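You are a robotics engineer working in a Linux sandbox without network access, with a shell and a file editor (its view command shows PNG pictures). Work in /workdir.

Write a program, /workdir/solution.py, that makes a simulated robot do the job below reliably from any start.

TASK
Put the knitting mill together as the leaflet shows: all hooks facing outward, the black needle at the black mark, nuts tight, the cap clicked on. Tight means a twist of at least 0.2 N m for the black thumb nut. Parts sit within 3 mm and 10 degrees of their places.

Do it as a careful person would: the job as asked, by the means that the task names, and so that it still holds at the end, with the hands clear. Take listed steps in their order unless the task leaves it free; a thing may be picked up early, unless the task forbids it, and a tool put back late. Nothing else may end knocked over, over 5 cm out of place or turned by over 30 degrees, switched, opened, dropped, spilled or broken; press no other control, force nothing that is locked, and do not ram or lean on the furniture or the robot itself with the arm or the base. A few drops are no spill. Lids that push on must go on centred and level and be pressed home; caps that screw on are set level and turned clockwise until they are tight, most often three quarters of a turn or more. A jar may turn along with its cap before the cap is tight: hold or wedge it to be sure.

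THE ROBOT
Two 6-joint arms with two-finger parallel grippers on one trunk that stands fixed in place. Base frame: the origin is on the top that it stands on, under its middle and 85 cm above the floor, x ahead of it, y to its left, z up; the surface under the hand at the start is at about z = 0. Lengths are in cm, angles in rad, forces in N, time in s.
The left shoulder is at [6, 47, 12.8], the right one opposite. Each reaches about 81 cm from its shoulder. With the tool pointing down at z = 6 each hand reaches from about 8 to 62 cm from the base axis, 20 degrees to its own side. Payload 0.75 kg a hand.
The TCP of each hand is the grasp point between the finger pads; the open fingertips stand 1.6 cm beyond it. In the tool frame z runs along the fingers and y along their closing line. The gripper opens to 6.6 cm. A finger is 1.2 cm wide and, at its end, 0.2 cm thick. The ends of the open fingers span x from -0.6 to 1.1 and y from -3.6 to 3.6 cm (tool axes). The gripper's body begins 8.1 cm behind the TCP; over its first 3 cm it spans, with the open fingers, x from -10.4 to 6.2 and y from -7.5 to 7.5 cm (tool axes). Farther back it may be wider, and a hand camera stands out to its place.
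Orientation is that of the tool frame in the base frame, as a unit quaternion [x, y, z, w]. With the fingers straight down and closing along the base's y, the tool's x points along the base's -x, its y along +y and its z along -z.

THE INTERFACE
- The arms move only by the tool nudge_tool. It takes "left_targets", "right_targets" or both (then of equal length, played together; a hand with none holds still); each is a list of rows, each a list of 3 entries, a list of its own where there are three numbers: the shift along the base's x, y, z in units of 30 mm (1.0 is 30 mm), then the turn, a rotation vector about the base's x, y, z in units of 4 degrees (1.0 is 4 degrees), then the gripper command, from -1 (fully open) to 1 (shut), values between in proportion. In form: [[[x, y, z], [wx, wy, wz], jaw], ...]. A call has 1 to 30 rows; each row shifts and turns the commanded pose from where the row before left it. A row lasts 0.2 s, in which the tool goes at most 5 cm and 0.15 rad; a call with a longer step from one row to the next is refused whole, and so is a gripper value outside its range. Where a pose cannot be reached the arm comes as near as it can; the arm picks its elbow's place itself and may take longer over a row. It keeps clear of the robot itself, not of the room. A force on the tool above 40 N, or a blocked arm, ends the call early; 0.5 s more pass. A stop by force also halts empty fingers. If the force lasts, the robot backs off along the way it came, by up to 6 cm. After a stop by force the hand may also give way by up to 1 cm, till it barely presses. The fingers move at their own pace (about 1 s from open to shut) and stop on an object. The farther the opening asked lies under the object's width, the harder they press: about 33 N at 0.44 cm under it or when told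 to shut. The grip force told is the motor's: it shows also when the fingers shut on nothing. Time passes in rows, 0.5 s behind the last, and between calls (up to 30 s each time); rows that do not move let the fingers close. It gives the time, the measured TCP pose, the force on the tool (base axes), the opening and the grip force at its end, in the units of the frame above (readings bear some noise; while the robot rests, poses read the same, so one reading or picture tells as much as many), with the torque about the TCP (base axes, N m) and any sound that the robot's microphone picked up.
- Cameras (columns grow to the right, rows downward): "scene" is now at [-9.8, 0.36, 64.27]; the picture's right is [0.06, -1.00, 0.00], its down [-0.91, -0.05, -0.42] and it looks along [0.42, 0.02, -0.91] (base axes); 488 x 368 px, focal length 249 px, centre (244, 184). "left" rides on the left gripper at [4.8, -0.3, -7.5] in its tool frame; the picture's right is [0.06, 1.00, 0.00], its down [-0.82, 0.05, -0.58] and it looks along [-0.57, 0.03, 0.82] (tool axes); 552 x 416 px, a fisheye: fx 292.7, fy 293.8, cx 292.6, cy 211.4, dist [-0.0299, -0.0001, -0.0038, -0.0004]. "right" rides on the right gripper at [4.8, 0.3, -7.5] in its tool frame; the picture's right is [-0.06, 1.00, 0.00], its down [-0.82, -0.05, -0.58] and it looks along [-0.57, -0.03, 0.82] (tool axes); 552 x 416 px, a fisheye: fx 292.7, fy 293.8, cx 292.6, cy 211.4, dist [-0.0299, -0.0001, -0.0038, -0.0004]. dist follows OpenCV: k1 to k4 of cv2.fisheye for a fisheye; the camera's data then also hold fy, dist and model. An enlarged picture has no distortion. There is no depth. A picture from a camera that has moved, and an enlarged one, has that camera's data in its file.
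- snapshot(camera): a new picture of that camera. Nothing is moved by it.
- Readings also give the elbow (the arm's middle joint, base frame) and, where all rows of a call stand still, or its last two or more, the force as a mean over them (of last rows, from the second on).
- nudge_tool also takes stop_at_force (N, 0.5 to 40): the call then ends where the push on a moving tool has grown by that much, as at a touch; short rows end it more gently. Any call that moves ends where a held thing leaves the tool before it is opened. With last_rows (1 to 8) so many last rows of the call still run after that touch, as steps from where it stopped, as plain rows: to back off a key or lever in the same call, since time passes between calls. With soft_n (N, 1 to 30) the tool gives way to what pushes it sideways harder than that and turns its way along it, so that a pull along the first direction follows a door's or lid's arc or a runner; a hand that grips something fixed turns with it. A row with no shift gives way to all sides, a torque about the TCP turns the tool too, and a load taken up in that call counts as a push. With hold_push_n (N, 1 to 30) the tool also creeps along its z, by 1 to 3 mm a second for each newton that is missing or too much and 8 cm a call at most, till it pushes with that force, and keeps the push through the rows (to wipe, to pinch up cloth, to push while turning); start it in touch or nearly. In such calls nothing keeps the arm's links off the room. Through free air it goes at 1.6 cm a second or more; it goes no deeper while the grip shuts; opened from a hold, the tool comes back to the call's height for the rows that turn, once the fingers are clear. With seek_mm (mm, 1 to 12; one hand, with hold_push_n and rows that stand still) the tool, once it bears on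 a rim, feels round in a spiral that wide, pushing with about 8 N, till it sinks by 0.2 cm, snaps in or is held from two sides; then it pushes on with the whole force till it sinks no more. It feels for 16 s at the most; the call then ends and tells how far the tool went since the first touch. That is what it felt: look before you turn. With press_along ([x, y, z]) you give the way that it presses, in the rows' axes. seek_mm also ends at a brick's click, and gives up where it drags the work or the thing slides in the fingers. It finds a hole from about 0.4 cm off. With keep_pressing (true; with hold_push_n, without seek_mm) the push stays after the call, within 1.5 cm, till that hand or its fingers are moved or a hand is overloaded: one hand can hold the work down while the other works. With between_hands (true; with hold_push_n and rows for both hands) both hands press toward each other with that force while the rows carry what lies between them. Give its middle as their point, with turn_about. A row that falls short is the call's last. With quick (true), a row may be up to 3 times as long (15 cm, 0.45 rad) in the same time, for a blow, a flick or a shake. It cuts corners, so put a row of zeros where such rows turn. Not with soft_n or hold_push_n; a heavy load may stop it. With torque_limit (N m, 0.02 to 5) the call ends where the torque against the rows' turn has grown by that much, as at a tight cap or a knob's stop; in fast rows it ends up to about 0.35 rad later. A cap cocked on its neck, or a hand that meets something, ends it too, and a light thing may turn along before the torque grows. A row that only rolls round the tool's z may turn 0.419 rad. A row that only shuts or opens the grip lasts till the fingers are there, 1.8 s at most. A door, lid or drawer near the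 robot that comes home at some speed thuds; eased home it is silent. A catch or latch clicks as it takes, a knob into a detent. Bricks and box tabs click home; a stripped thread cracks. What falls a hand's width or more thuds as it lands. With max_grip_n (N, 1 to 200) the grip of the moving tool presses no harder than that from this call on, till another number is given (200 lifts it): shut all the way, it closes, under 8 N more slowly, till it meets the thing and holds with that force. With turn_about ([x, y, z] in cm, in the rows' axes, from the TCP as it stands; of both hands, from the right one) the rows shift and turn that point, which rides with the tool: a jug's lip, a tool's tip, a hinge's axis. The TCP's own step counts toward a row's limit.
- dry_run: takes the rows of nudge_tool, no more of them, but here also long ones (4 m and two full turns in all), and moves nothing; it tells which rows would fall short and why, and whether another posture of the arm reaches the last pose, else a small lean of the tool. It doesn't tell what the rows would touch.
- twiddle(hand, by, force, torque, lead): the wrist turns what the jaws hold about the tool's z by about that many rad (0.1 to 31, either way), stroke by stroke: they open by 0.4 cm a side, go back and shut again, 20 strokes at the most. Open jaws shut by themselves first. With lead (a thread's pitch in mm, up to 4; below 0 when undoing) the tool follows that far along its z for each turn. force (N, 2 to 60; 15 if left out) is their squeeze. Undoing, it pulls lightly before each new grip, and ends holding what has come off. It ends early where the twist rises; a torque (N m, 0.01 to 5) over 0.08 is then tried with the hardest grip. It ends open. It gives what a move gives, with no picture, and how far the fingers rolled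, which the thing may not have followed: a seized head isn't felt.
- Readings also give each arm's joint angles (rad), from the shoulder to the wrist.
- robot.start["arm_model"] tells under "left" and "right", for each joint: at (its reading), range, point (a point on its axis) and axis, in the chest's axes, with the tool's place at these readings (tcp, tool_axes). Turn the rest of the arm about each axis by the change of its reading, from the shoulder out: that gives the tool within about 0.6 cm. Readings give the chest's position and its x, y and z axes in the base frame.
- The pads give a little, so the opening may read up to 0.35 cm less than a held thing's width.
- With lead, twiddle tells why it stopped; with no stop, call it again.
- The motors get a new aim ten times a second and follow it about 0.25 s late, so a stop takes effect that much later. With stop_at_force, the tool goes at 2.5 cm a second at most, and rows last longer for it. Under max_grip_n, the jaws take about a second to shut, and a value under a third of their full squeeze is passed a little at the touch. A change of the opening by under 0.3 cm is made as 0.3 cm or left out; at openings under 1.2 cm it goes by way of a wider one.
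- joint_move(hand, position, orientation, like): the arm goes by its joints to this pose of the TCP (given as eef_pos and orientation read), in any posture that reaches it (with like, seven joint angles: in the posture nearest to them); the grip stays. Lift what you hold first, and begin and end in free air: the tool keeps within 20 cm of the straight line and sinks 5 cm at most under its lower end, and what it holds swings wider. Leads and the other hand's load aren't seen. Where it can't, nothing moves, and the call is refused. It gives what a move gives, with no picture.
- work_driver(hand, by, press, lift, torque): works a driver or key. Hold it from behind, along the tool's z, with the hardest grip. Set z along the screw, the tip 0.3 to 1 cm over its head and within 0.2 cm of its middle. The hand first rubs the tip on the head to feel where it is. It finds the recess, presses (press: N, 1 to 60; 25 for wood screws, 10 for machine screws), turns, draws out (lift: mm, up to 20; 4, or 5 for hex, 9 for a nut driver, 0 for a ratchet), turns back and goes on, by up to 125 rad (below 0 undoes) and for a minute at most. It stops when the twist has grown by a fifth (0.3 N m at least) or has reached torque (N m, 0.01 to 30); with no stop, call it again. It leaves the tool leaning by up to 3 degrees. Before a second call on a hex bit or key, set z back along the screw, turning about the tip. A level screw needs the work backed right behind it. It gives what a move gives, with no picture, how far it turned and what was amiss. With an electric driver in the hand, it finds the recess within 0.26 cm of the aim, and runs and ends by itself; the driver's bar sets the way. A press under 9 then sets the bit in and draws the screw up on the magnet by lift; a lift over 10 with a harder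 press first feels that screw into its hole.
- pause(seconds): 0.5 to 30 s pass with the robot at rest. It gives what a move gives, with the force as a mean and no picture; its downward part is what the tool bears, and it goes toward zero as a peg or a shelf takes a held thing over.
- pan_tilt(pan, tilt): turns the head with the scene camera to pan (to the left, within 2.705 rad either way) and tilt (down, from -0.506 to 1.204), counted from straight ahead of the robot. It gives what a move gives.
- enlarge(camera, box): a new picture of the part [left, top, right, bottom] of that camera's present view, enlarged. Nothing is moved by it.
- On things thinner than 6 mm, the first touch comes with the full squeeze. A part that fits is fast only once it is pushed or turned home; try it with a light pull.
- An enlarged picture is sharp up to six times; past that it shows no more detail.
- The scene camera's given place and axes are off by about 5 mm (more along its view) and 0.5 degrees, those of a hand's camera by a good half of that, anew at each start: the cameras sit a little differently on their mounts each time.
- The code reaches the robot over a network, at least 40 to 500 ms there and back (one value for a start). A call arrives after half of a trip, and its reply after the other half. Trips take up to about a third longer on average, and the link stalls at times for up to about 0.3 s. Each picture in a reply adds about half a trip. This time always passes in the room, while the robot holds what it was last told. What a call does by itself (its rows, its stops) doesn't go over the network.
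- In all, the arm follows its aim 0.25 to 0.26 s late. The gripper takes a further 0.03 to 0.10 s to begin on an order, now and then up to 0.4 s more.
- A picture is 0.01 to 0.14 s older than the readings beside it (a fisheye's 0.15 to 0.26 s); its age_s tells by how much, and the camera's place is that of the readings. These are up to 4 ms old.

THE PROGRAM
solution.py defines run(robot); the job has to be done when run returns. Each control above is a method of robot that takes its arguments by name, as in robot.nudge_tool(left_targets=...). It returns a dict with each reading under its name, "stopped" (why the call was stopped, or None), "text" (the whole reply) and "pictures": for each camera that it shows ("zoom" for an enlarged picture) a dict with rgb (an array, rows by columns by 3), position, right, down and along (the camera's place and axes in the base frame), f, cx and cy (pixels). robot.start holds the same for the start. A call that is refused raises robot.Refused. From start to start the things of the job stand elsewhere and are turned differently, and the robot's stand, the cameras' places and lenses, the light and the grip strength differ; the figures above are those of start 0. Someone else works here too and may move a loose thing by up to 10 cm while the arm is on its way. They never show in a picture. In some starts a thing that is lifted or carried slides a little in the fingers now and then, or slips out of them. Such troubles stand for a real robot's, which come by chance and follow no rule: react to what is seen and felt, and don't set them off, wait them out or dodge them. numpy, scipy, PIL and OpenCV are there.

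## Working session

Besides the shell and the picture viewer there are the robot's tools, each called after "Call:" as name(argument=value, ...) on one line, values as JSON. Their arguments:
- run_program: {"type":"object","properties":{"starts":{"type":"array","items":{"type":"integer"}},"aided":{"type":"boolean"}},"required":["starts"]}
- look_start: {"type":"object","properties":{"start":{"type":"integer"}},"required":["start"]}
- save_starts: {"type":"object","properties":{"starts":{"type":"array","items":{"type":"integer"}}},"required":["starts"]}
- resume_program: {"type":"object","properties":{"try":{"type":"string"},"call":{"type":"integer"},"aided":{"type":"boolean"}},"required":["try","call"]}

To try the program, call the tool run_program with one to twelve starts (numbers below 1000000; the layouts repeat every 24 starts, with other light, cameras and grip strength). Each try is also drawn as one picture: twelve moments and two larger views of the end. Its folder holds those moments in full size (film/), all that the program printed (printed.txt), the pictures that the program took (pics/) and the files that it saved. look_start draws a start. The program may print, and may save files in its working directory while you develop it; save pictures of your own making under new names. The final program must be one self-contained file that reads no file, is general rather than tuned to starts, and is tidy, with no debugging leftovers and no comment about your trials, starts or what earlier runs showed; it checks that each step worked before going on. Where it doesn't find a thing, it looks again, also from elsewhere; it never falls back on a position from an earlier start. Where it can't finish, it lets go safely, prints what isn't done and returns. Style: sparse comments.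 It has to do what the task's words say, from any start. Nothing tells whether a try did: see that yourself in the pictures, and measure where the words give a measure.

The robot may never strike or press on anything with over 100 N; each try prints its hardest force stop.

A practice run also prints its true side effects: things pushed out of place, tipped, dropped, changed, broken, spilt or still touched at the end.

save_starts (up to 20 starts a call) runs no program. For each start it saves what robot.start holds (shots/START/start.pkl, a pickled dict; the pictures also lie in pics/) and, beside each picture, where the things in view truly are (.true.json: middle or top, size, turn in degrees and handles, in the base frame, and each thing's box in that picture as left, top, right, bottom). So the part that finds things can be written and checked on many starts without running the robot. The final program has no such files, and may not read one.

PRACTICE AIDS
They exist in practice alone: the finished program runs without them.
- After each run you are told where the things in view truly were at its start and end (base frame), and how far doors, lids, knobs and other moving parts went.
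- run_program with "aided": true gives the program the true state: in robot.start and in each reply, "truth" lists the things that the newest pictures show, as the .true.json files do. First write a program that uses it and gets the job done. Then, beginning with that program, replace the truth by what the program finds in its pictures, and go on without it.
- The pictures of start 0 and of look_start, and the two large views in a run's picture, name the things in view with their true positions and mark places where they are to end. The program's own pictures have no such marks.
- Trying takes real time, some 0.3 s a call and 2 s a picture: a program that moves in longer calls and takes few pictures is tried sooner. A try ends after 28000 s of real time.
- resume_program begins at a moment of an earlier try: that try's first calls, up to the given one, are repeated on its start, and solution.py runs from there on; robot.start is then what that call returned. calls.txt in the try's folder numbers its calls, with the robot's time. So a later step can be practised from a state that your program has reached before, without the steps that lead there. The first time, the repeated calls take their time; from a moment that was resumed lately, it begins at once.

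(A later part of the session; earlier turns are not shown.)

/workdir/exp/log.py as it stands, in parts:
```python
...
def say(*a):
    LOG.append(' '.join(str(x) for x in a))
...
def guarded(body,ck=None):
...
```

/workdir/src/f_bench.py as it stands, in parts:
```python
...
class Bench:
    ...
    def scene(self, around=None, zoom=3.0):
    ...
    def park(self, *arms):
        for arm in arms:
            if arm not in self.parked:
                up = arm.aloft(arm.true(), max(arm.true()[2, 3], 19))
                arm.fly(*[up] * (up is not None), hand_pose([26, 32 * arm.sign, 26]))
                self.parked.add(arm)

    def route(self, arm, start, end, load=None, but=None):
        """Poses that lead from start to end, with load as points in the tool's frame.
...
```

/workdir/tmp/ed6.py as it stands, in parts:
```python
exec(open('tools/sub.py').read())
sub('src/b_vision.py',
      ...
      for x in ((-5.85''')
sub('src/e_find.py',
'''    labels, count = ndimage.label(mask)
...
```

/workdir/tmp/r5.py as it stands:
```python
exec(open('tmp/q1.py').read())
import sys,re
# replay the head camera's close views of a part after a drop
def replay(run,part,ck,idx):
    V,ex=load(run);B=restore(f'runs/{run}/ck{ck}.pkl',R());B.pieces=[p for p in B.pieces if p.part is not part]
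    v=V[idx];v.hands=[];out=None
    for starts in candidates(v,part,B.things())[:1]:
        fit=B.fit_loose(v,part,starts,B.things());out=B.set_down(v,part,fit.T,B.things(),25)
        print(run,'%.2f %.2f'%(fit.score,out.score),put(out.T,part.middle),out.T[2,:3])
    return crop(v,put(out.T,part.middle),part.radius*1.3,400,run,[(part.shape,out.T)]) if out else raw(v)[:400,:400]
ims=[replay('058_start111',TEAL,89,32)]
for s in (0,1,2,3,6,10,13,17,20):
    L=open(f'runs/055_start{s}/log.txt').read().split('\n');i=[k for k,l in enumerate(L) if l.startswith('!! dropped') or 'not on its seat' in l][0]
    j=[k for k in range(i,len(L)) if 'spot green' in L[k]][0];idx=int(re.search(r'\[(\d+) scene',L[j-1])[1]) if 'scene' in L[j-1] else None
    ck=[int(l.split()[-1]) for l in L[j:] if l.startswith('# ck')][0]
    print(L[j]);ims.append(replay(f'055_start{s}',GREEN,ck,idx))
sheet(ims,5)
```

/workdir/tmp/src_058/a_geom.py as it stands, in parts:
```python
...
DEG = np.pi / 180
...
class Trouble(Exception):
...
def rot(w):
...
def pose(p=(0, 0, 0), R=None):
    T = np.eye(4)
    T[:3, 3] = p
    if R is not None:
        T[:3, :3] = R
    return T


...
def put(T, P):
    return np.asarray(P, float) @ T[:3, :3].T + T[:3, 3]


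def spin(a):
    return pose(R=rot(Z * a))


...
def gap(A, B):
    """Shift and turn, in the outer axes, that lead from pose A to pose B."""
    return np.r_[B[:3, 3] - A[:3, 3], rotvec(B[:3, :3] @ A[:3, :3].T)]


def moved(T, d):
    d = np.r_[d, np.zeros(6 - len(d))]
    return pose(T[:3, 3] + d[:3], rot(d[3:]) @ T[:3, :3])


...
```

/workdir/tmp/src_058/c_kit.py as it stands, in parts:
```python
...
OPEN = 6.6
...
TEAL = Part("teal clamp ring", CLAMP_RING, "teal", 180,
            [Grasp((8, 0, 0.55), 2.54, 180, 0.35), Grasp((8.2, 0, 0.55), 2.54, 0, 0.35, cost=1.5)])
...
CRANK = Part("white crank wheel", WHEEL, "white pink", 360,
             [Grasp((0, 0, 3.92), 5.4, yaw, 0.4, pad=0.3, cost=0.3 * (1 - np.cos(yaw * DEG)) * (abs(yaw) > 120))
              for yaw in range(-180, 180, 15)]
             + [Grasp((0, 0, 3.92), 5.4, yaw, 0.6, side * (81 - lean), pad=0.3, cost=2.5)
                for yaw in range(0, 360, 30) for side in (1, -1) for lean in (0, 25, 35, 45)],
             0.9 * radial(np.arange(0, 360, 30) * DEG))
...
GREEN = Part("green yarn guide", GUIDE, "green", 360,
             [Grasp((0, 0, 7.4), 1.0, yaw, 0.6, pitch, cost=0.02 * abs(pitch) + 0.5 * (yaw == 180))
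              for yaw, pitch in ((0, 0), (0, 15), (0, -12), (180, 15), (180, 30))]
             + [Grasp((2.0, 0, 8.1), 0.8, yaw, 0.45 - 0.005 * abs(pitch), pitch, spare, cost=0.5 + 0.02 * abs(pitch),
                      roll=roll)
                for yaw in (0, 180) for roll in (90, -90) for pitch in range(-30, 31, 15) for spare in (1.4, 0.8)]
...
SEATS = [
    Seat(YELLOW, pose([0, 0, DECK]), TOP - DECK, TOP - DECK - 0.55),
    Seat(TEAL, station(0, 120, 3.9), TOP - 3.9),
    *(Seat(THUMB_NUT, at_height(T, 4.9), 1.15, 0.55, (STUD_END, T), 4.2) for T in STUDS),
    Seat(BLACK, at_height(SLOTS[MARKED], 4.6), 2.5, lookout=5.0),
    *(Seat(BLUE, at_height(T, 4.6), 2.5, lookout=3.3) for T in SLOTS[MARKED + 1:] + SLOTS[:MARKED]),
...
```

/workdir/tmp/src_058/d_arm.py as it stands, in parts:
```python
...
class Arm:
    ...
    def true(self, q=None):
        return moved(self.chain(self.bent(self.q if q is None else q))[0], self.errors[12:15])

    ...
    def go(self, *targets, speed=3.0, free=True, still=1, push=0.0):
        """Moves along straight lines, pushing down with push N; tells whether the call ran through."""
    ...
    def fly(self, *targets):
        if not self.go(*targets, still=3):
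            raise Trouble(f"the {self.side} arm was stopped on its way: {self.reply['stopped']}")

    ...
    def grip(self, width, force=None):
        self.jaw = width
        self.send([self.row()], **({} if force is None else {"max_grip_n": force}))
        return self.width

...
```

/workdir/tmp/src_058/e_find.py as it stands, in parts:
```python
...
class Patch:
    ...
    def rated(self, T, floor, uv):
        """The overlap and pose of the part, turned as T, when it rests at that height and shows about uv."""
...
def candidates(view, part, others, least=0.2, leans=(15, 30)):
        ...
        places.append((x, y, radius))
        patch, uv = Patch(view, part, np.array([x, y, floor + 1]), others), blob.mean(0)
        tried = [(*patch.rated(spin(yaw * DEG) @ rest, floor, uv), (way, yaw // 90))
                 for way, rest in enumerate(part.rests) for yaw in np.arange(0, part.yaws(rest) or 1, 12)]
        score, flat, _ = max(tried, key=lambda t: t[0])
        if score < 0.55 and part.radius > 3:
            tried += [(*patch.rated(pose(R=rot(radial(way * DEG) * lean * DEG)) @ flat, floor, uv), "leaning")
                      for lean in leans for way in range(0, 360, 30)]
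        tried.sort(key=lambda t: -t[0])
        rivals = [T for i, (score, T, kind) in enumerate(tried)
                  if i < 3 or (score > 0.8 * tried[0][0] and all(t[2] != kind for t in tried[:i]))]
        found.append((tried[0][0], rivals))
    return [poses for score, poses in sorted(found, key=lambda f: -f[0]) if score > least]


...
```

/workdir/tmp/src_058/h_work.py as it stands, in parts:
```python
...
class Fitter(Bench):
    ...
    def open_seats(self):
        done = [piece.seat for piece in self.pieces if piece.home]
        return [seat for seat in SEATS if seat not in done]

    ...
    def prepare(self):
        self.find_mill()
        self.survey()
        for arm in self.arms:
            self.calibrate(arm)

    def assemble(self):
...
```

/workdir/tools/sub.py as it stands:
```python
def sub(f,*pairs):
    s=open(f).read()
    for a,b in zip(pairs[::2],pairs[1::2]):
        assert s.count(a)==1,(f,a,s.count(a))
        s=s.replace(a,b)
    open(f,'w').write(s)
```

```bash
cd /workdir; cat > tmp/ed.py <<'E'
exec(open('tools/sub.py').read())
sub('src/e_find.py','''        tried.sort(key=lambda t: -t[0])
''','''        if score < 0.65 and part is GREEN and leans:  # its head may hang over an edge
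            tried += [(*patch.rated(spin(yaw * DEG) @ part.rests[1] @ spin(roll * DEG), floor, uv), ("rolled", roll))
                      for roll in (-30, -60, -90, -120, -150) for yaw in range(0, 360, 12)]
        tried.sort(key=lambda t: -t[0])
''')
E
python3 tmp/ed.py; python3 - <<'E'
exec(open('/workdir/tools/dev.py').read())
for r in (-30,-90): print((GREEN.rests[1]@spin(r*DEG))[:3,0])
E
time python3 tmp/r5.py | grep -v spun
```

```text
[ 0.866 -0.    -0.5  ]
[ 0. -0. -1.]
058_start111 0.94 0.94 [ 23.9  -14.26   4.62] [0.3  0.05 0.95]
  spot green yarn guide 0.65 [20.57 11.85  4.79]
055_start0 0.65 0.65 [19.59 11.51  6.49] [-0.   -0.03  1.  ]
  spot green yarn guide 0.47 [24.73  9.62  4.43]
055_start1 0.93 0.93 [27.02  9.94  4.53] [ 1.   -0.01 -0.02]
  spot green yarn guide 0.64 [24.69 12.06  3.93]
055_start2 0.76 0.78 [25.95 11.9   2.42] [-0.86 -0.5   0.09]
  spot green yarn guide 0.40 [19.41  8.84  4.72]
055_start3 0.96 0.95 [22.99  8.8   2.67] [ 0.35 -0.94 -0.03]
  spot green yarn guide 0.56 [23.11 11.64  5.15]
055_start6 0.65 0.66 [23.77 12.4   2.39] [-0.93 -0.36 -0.  ]
  spot green yarn guide 0.77 [22.57 10.3   2.56]
055_start10 0.77 0.79 [21.3  11.23  3.59] [-0.99  0.16  0.04]
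  spot green yarn guide 0.77 [23.15  9.65  2.98]
055_start13 0.77 0.80 [23.18  9.68  2.86] [-0.07 -0.99  0.14]
  spot green yarn guide 0.39 [19.53  8.88  4.25]
055_start17 0.89 0.89 [22.5  10.14  2.05] [-0.51 -0.86  0.06]
  spot green yarn guide 0.74 [27.94  6.66  3.17]
055_start20 0.75 0.76 [28.86  7.22  3.61] [-0.84  0.53  0.01]
real	0m6.765s
user	0m6.726s
sys	0m0.234s
```

View /workdir/tmp/m.png

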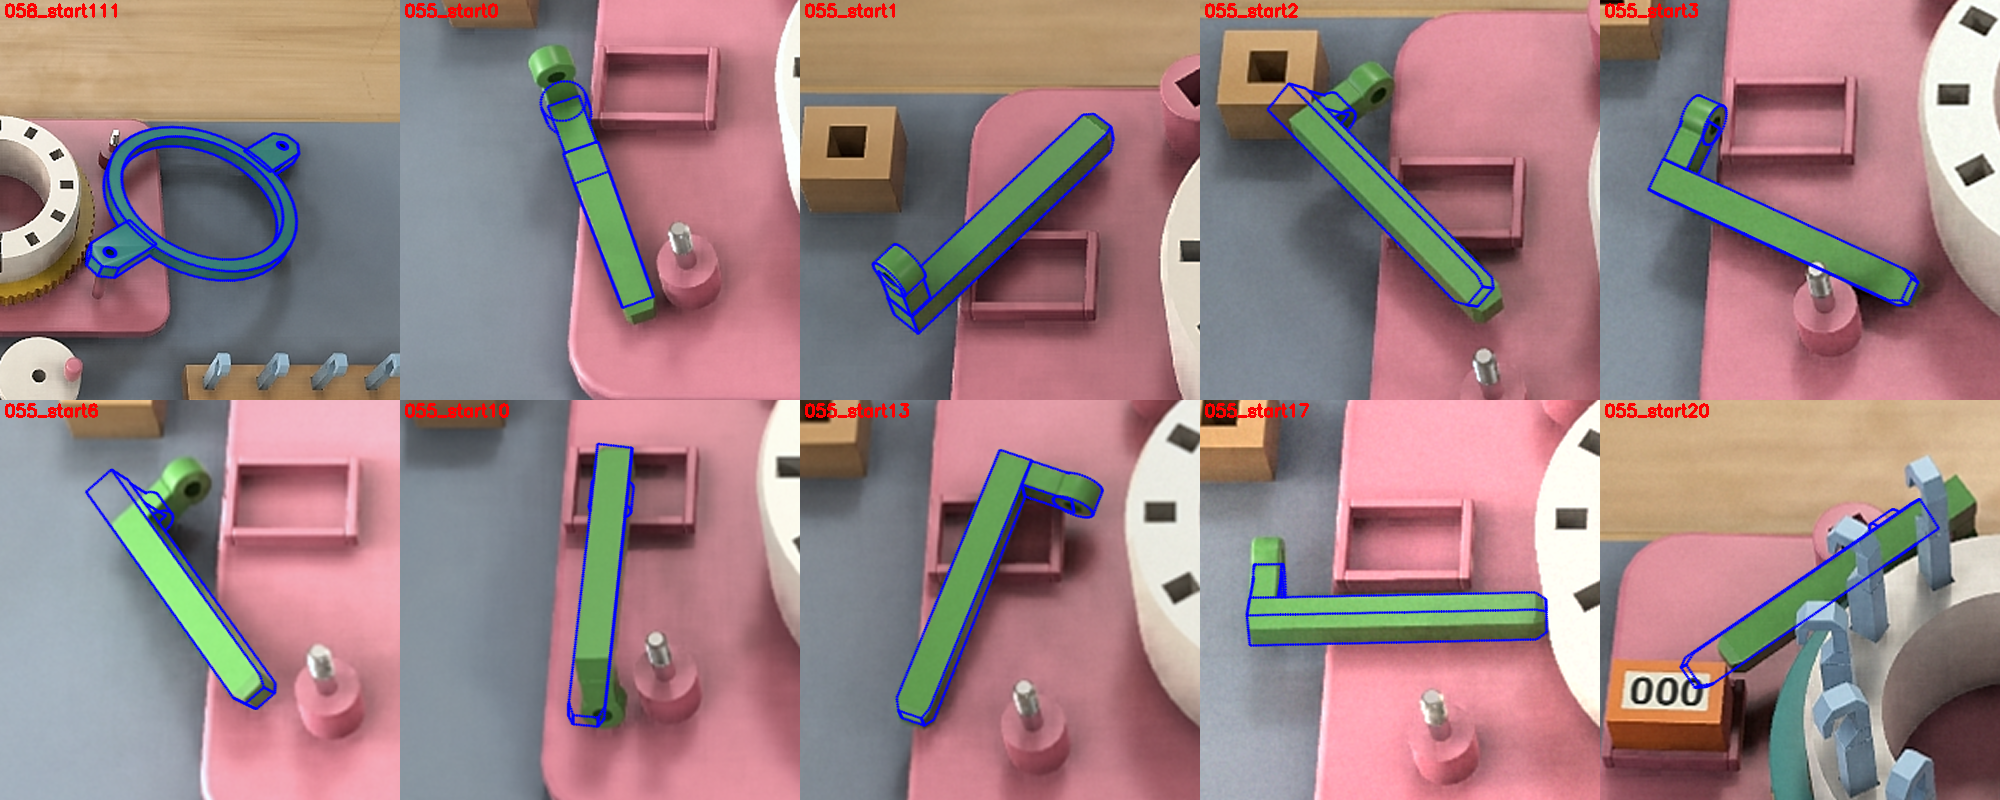

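```bash
cd /workdir; cat > tmp/ed.py <<'E'
exec(open('tools/sub.py').read())
sub('src/e_find.py','''        if score < 0.65 and part is GREEN and leans:  # its head may hang over an edge
            tried += [(*patch.rated(spin(yaw * DEG) @ part.rests[1] @ spin(roll * DEG), floor, uv), ("rolled", roll))
                      for roll in (-30, -60, -90, -120, -150) for yaw in range(0, 360, 12)]
''','''        if score < 0.7 and part is GREEN and leans:  # its head may hang over an edge or prop it up
            tried += [(*patch.rated(spin(yaw * DEG) @ pose(R=rot(X * dip * DEG)) @ spin(roll * DEG), floor, uv), dip)
                      for dip in (70, 90, 110) for roll in (-45, -90, -135) for yaw in range(0, 360, 12)]
''')
E
python3 tmp/ed.py; time python3 tmp/r5.py | grep -vE 'spun|spot'
```

```text
058_start111 0.94 0.94 [ 23.9  -14.26   4.62] [0.3  0.05 0.95]
055_start0 0.93 0.93 [20.87 11.99  4.9 ] [-0.95  0.02 -0.32]
055_start1 0.80 0.78 [28.29 10.31  2.54] [-0.49 -0.83  0.26]
055_start2 0.75 0.79 [26.27 12.    1.96] [-0.85 -0.51  0.09]
055_start3 0.96 0.96 [22.78  8.65  2.95] [ 0.34 -0.94  0.03]
055_start6 0.59 0.60 [21.49 11.77  5.87] [-0.14 -0.14  0.98]
055_start10 0.86 0.88 [22.5  11.34  2.71] [-0.94 -0.15  0.3 ]
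055_start13 0.77 0.80 [23.18  9.68  2.86] [-0.07 -0.99  0.14]
055_start17 0.88 0.89 [22.04 10.02  2.8 ] [-0.55 -0.83  0.11]
055_start20 0.76 0.71 [28.62  7.24  3.76] [-0.88  0.47 -0.03]
real	0m7.866s
user	0m7.611s
sys	0m0.368s
```

View /workdir/tmp/m.png

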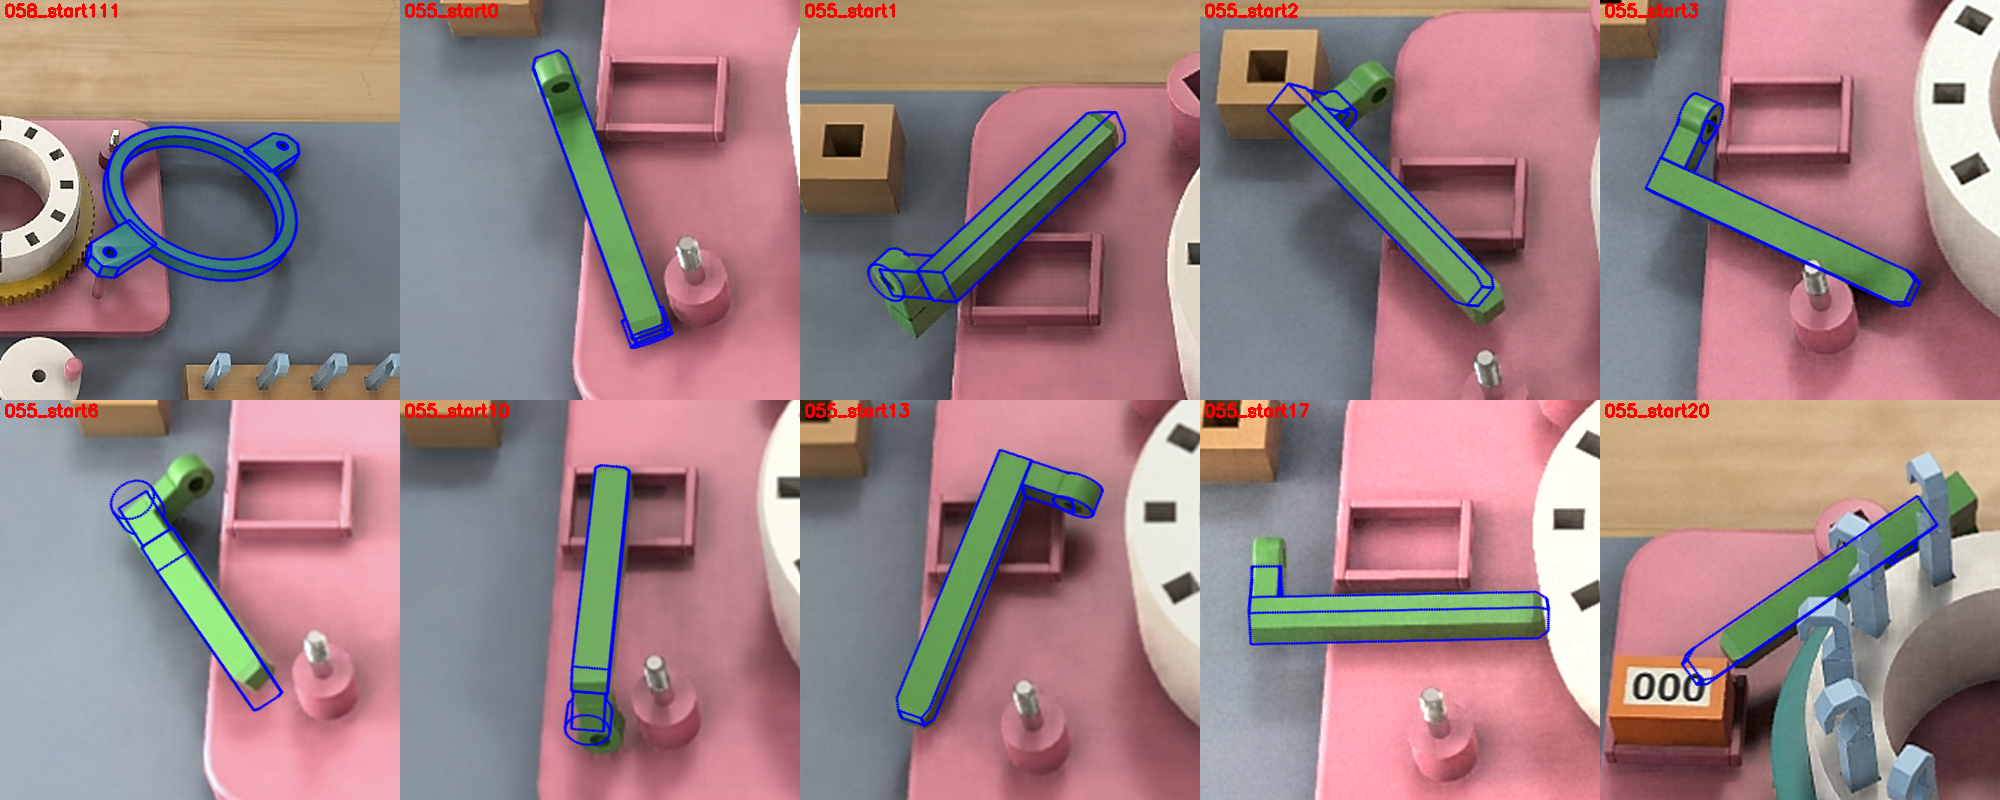

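```bash
cd /workdir; cp tmp/src_058/e_find.py src/e_find.py; cat > exp/e44.py <<'E'
WANT=SEATS[:2]+SEATS[16:17];DROPS={}
TRAVEL=Fitter.travel
def dropping(self,arm,end,load=None,but=None):
    if load is not None and self.plan is not None and DROPS.get(self.plan.piece.part.name):
        s=DROPS[self.plan.piece.part.name].pop(0)
        self.park(*(o for o in self.arms if o is not arm));self.parked.discard(arm)
        a,b,_=self.route(arm,arm.true(),end,load,but)
        T=moved(a,gap(a,b)*s);arm.fly(a,T);say('== DROP',s,put(T@self.held,self.plan.piece.part.middle))
        arm.jaw=min(OPEN,arm.width+0.5);arm.go(moved(a,gap(a,b)*min(1,s+.25)),speed=1.5,free=False);arm.grip(0)
        raise Trouble('dropped')
    return TRAVEL(self,arm,end,load,but)
Fitter.travel=dropping
Fitter.open_seats=lambda self:[s for s in WANT if s not in [p.seat for p in self.pieces if p.home]]
def body(B,robot):
    rng=np.random.default_rng(int(abs(robot.start['left_eef_pos'][0])*100))
    DROPS[TEAL.name]=[rng.uniform(0.05,0.9)];DROPS[CRANK.name]=[rng.uniform(0,0.9)]
    B.prepare()
    B.assemble()
    say('DONE',len(B.open_seats()),'t',robot.t,'calls',robot.n)
    B.scene();B.scene(B.mill[:3,3]+4*Z,4)
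run=guarded(body)
E
./mk.sh exp/e44.py
```

```text
(no output)
```

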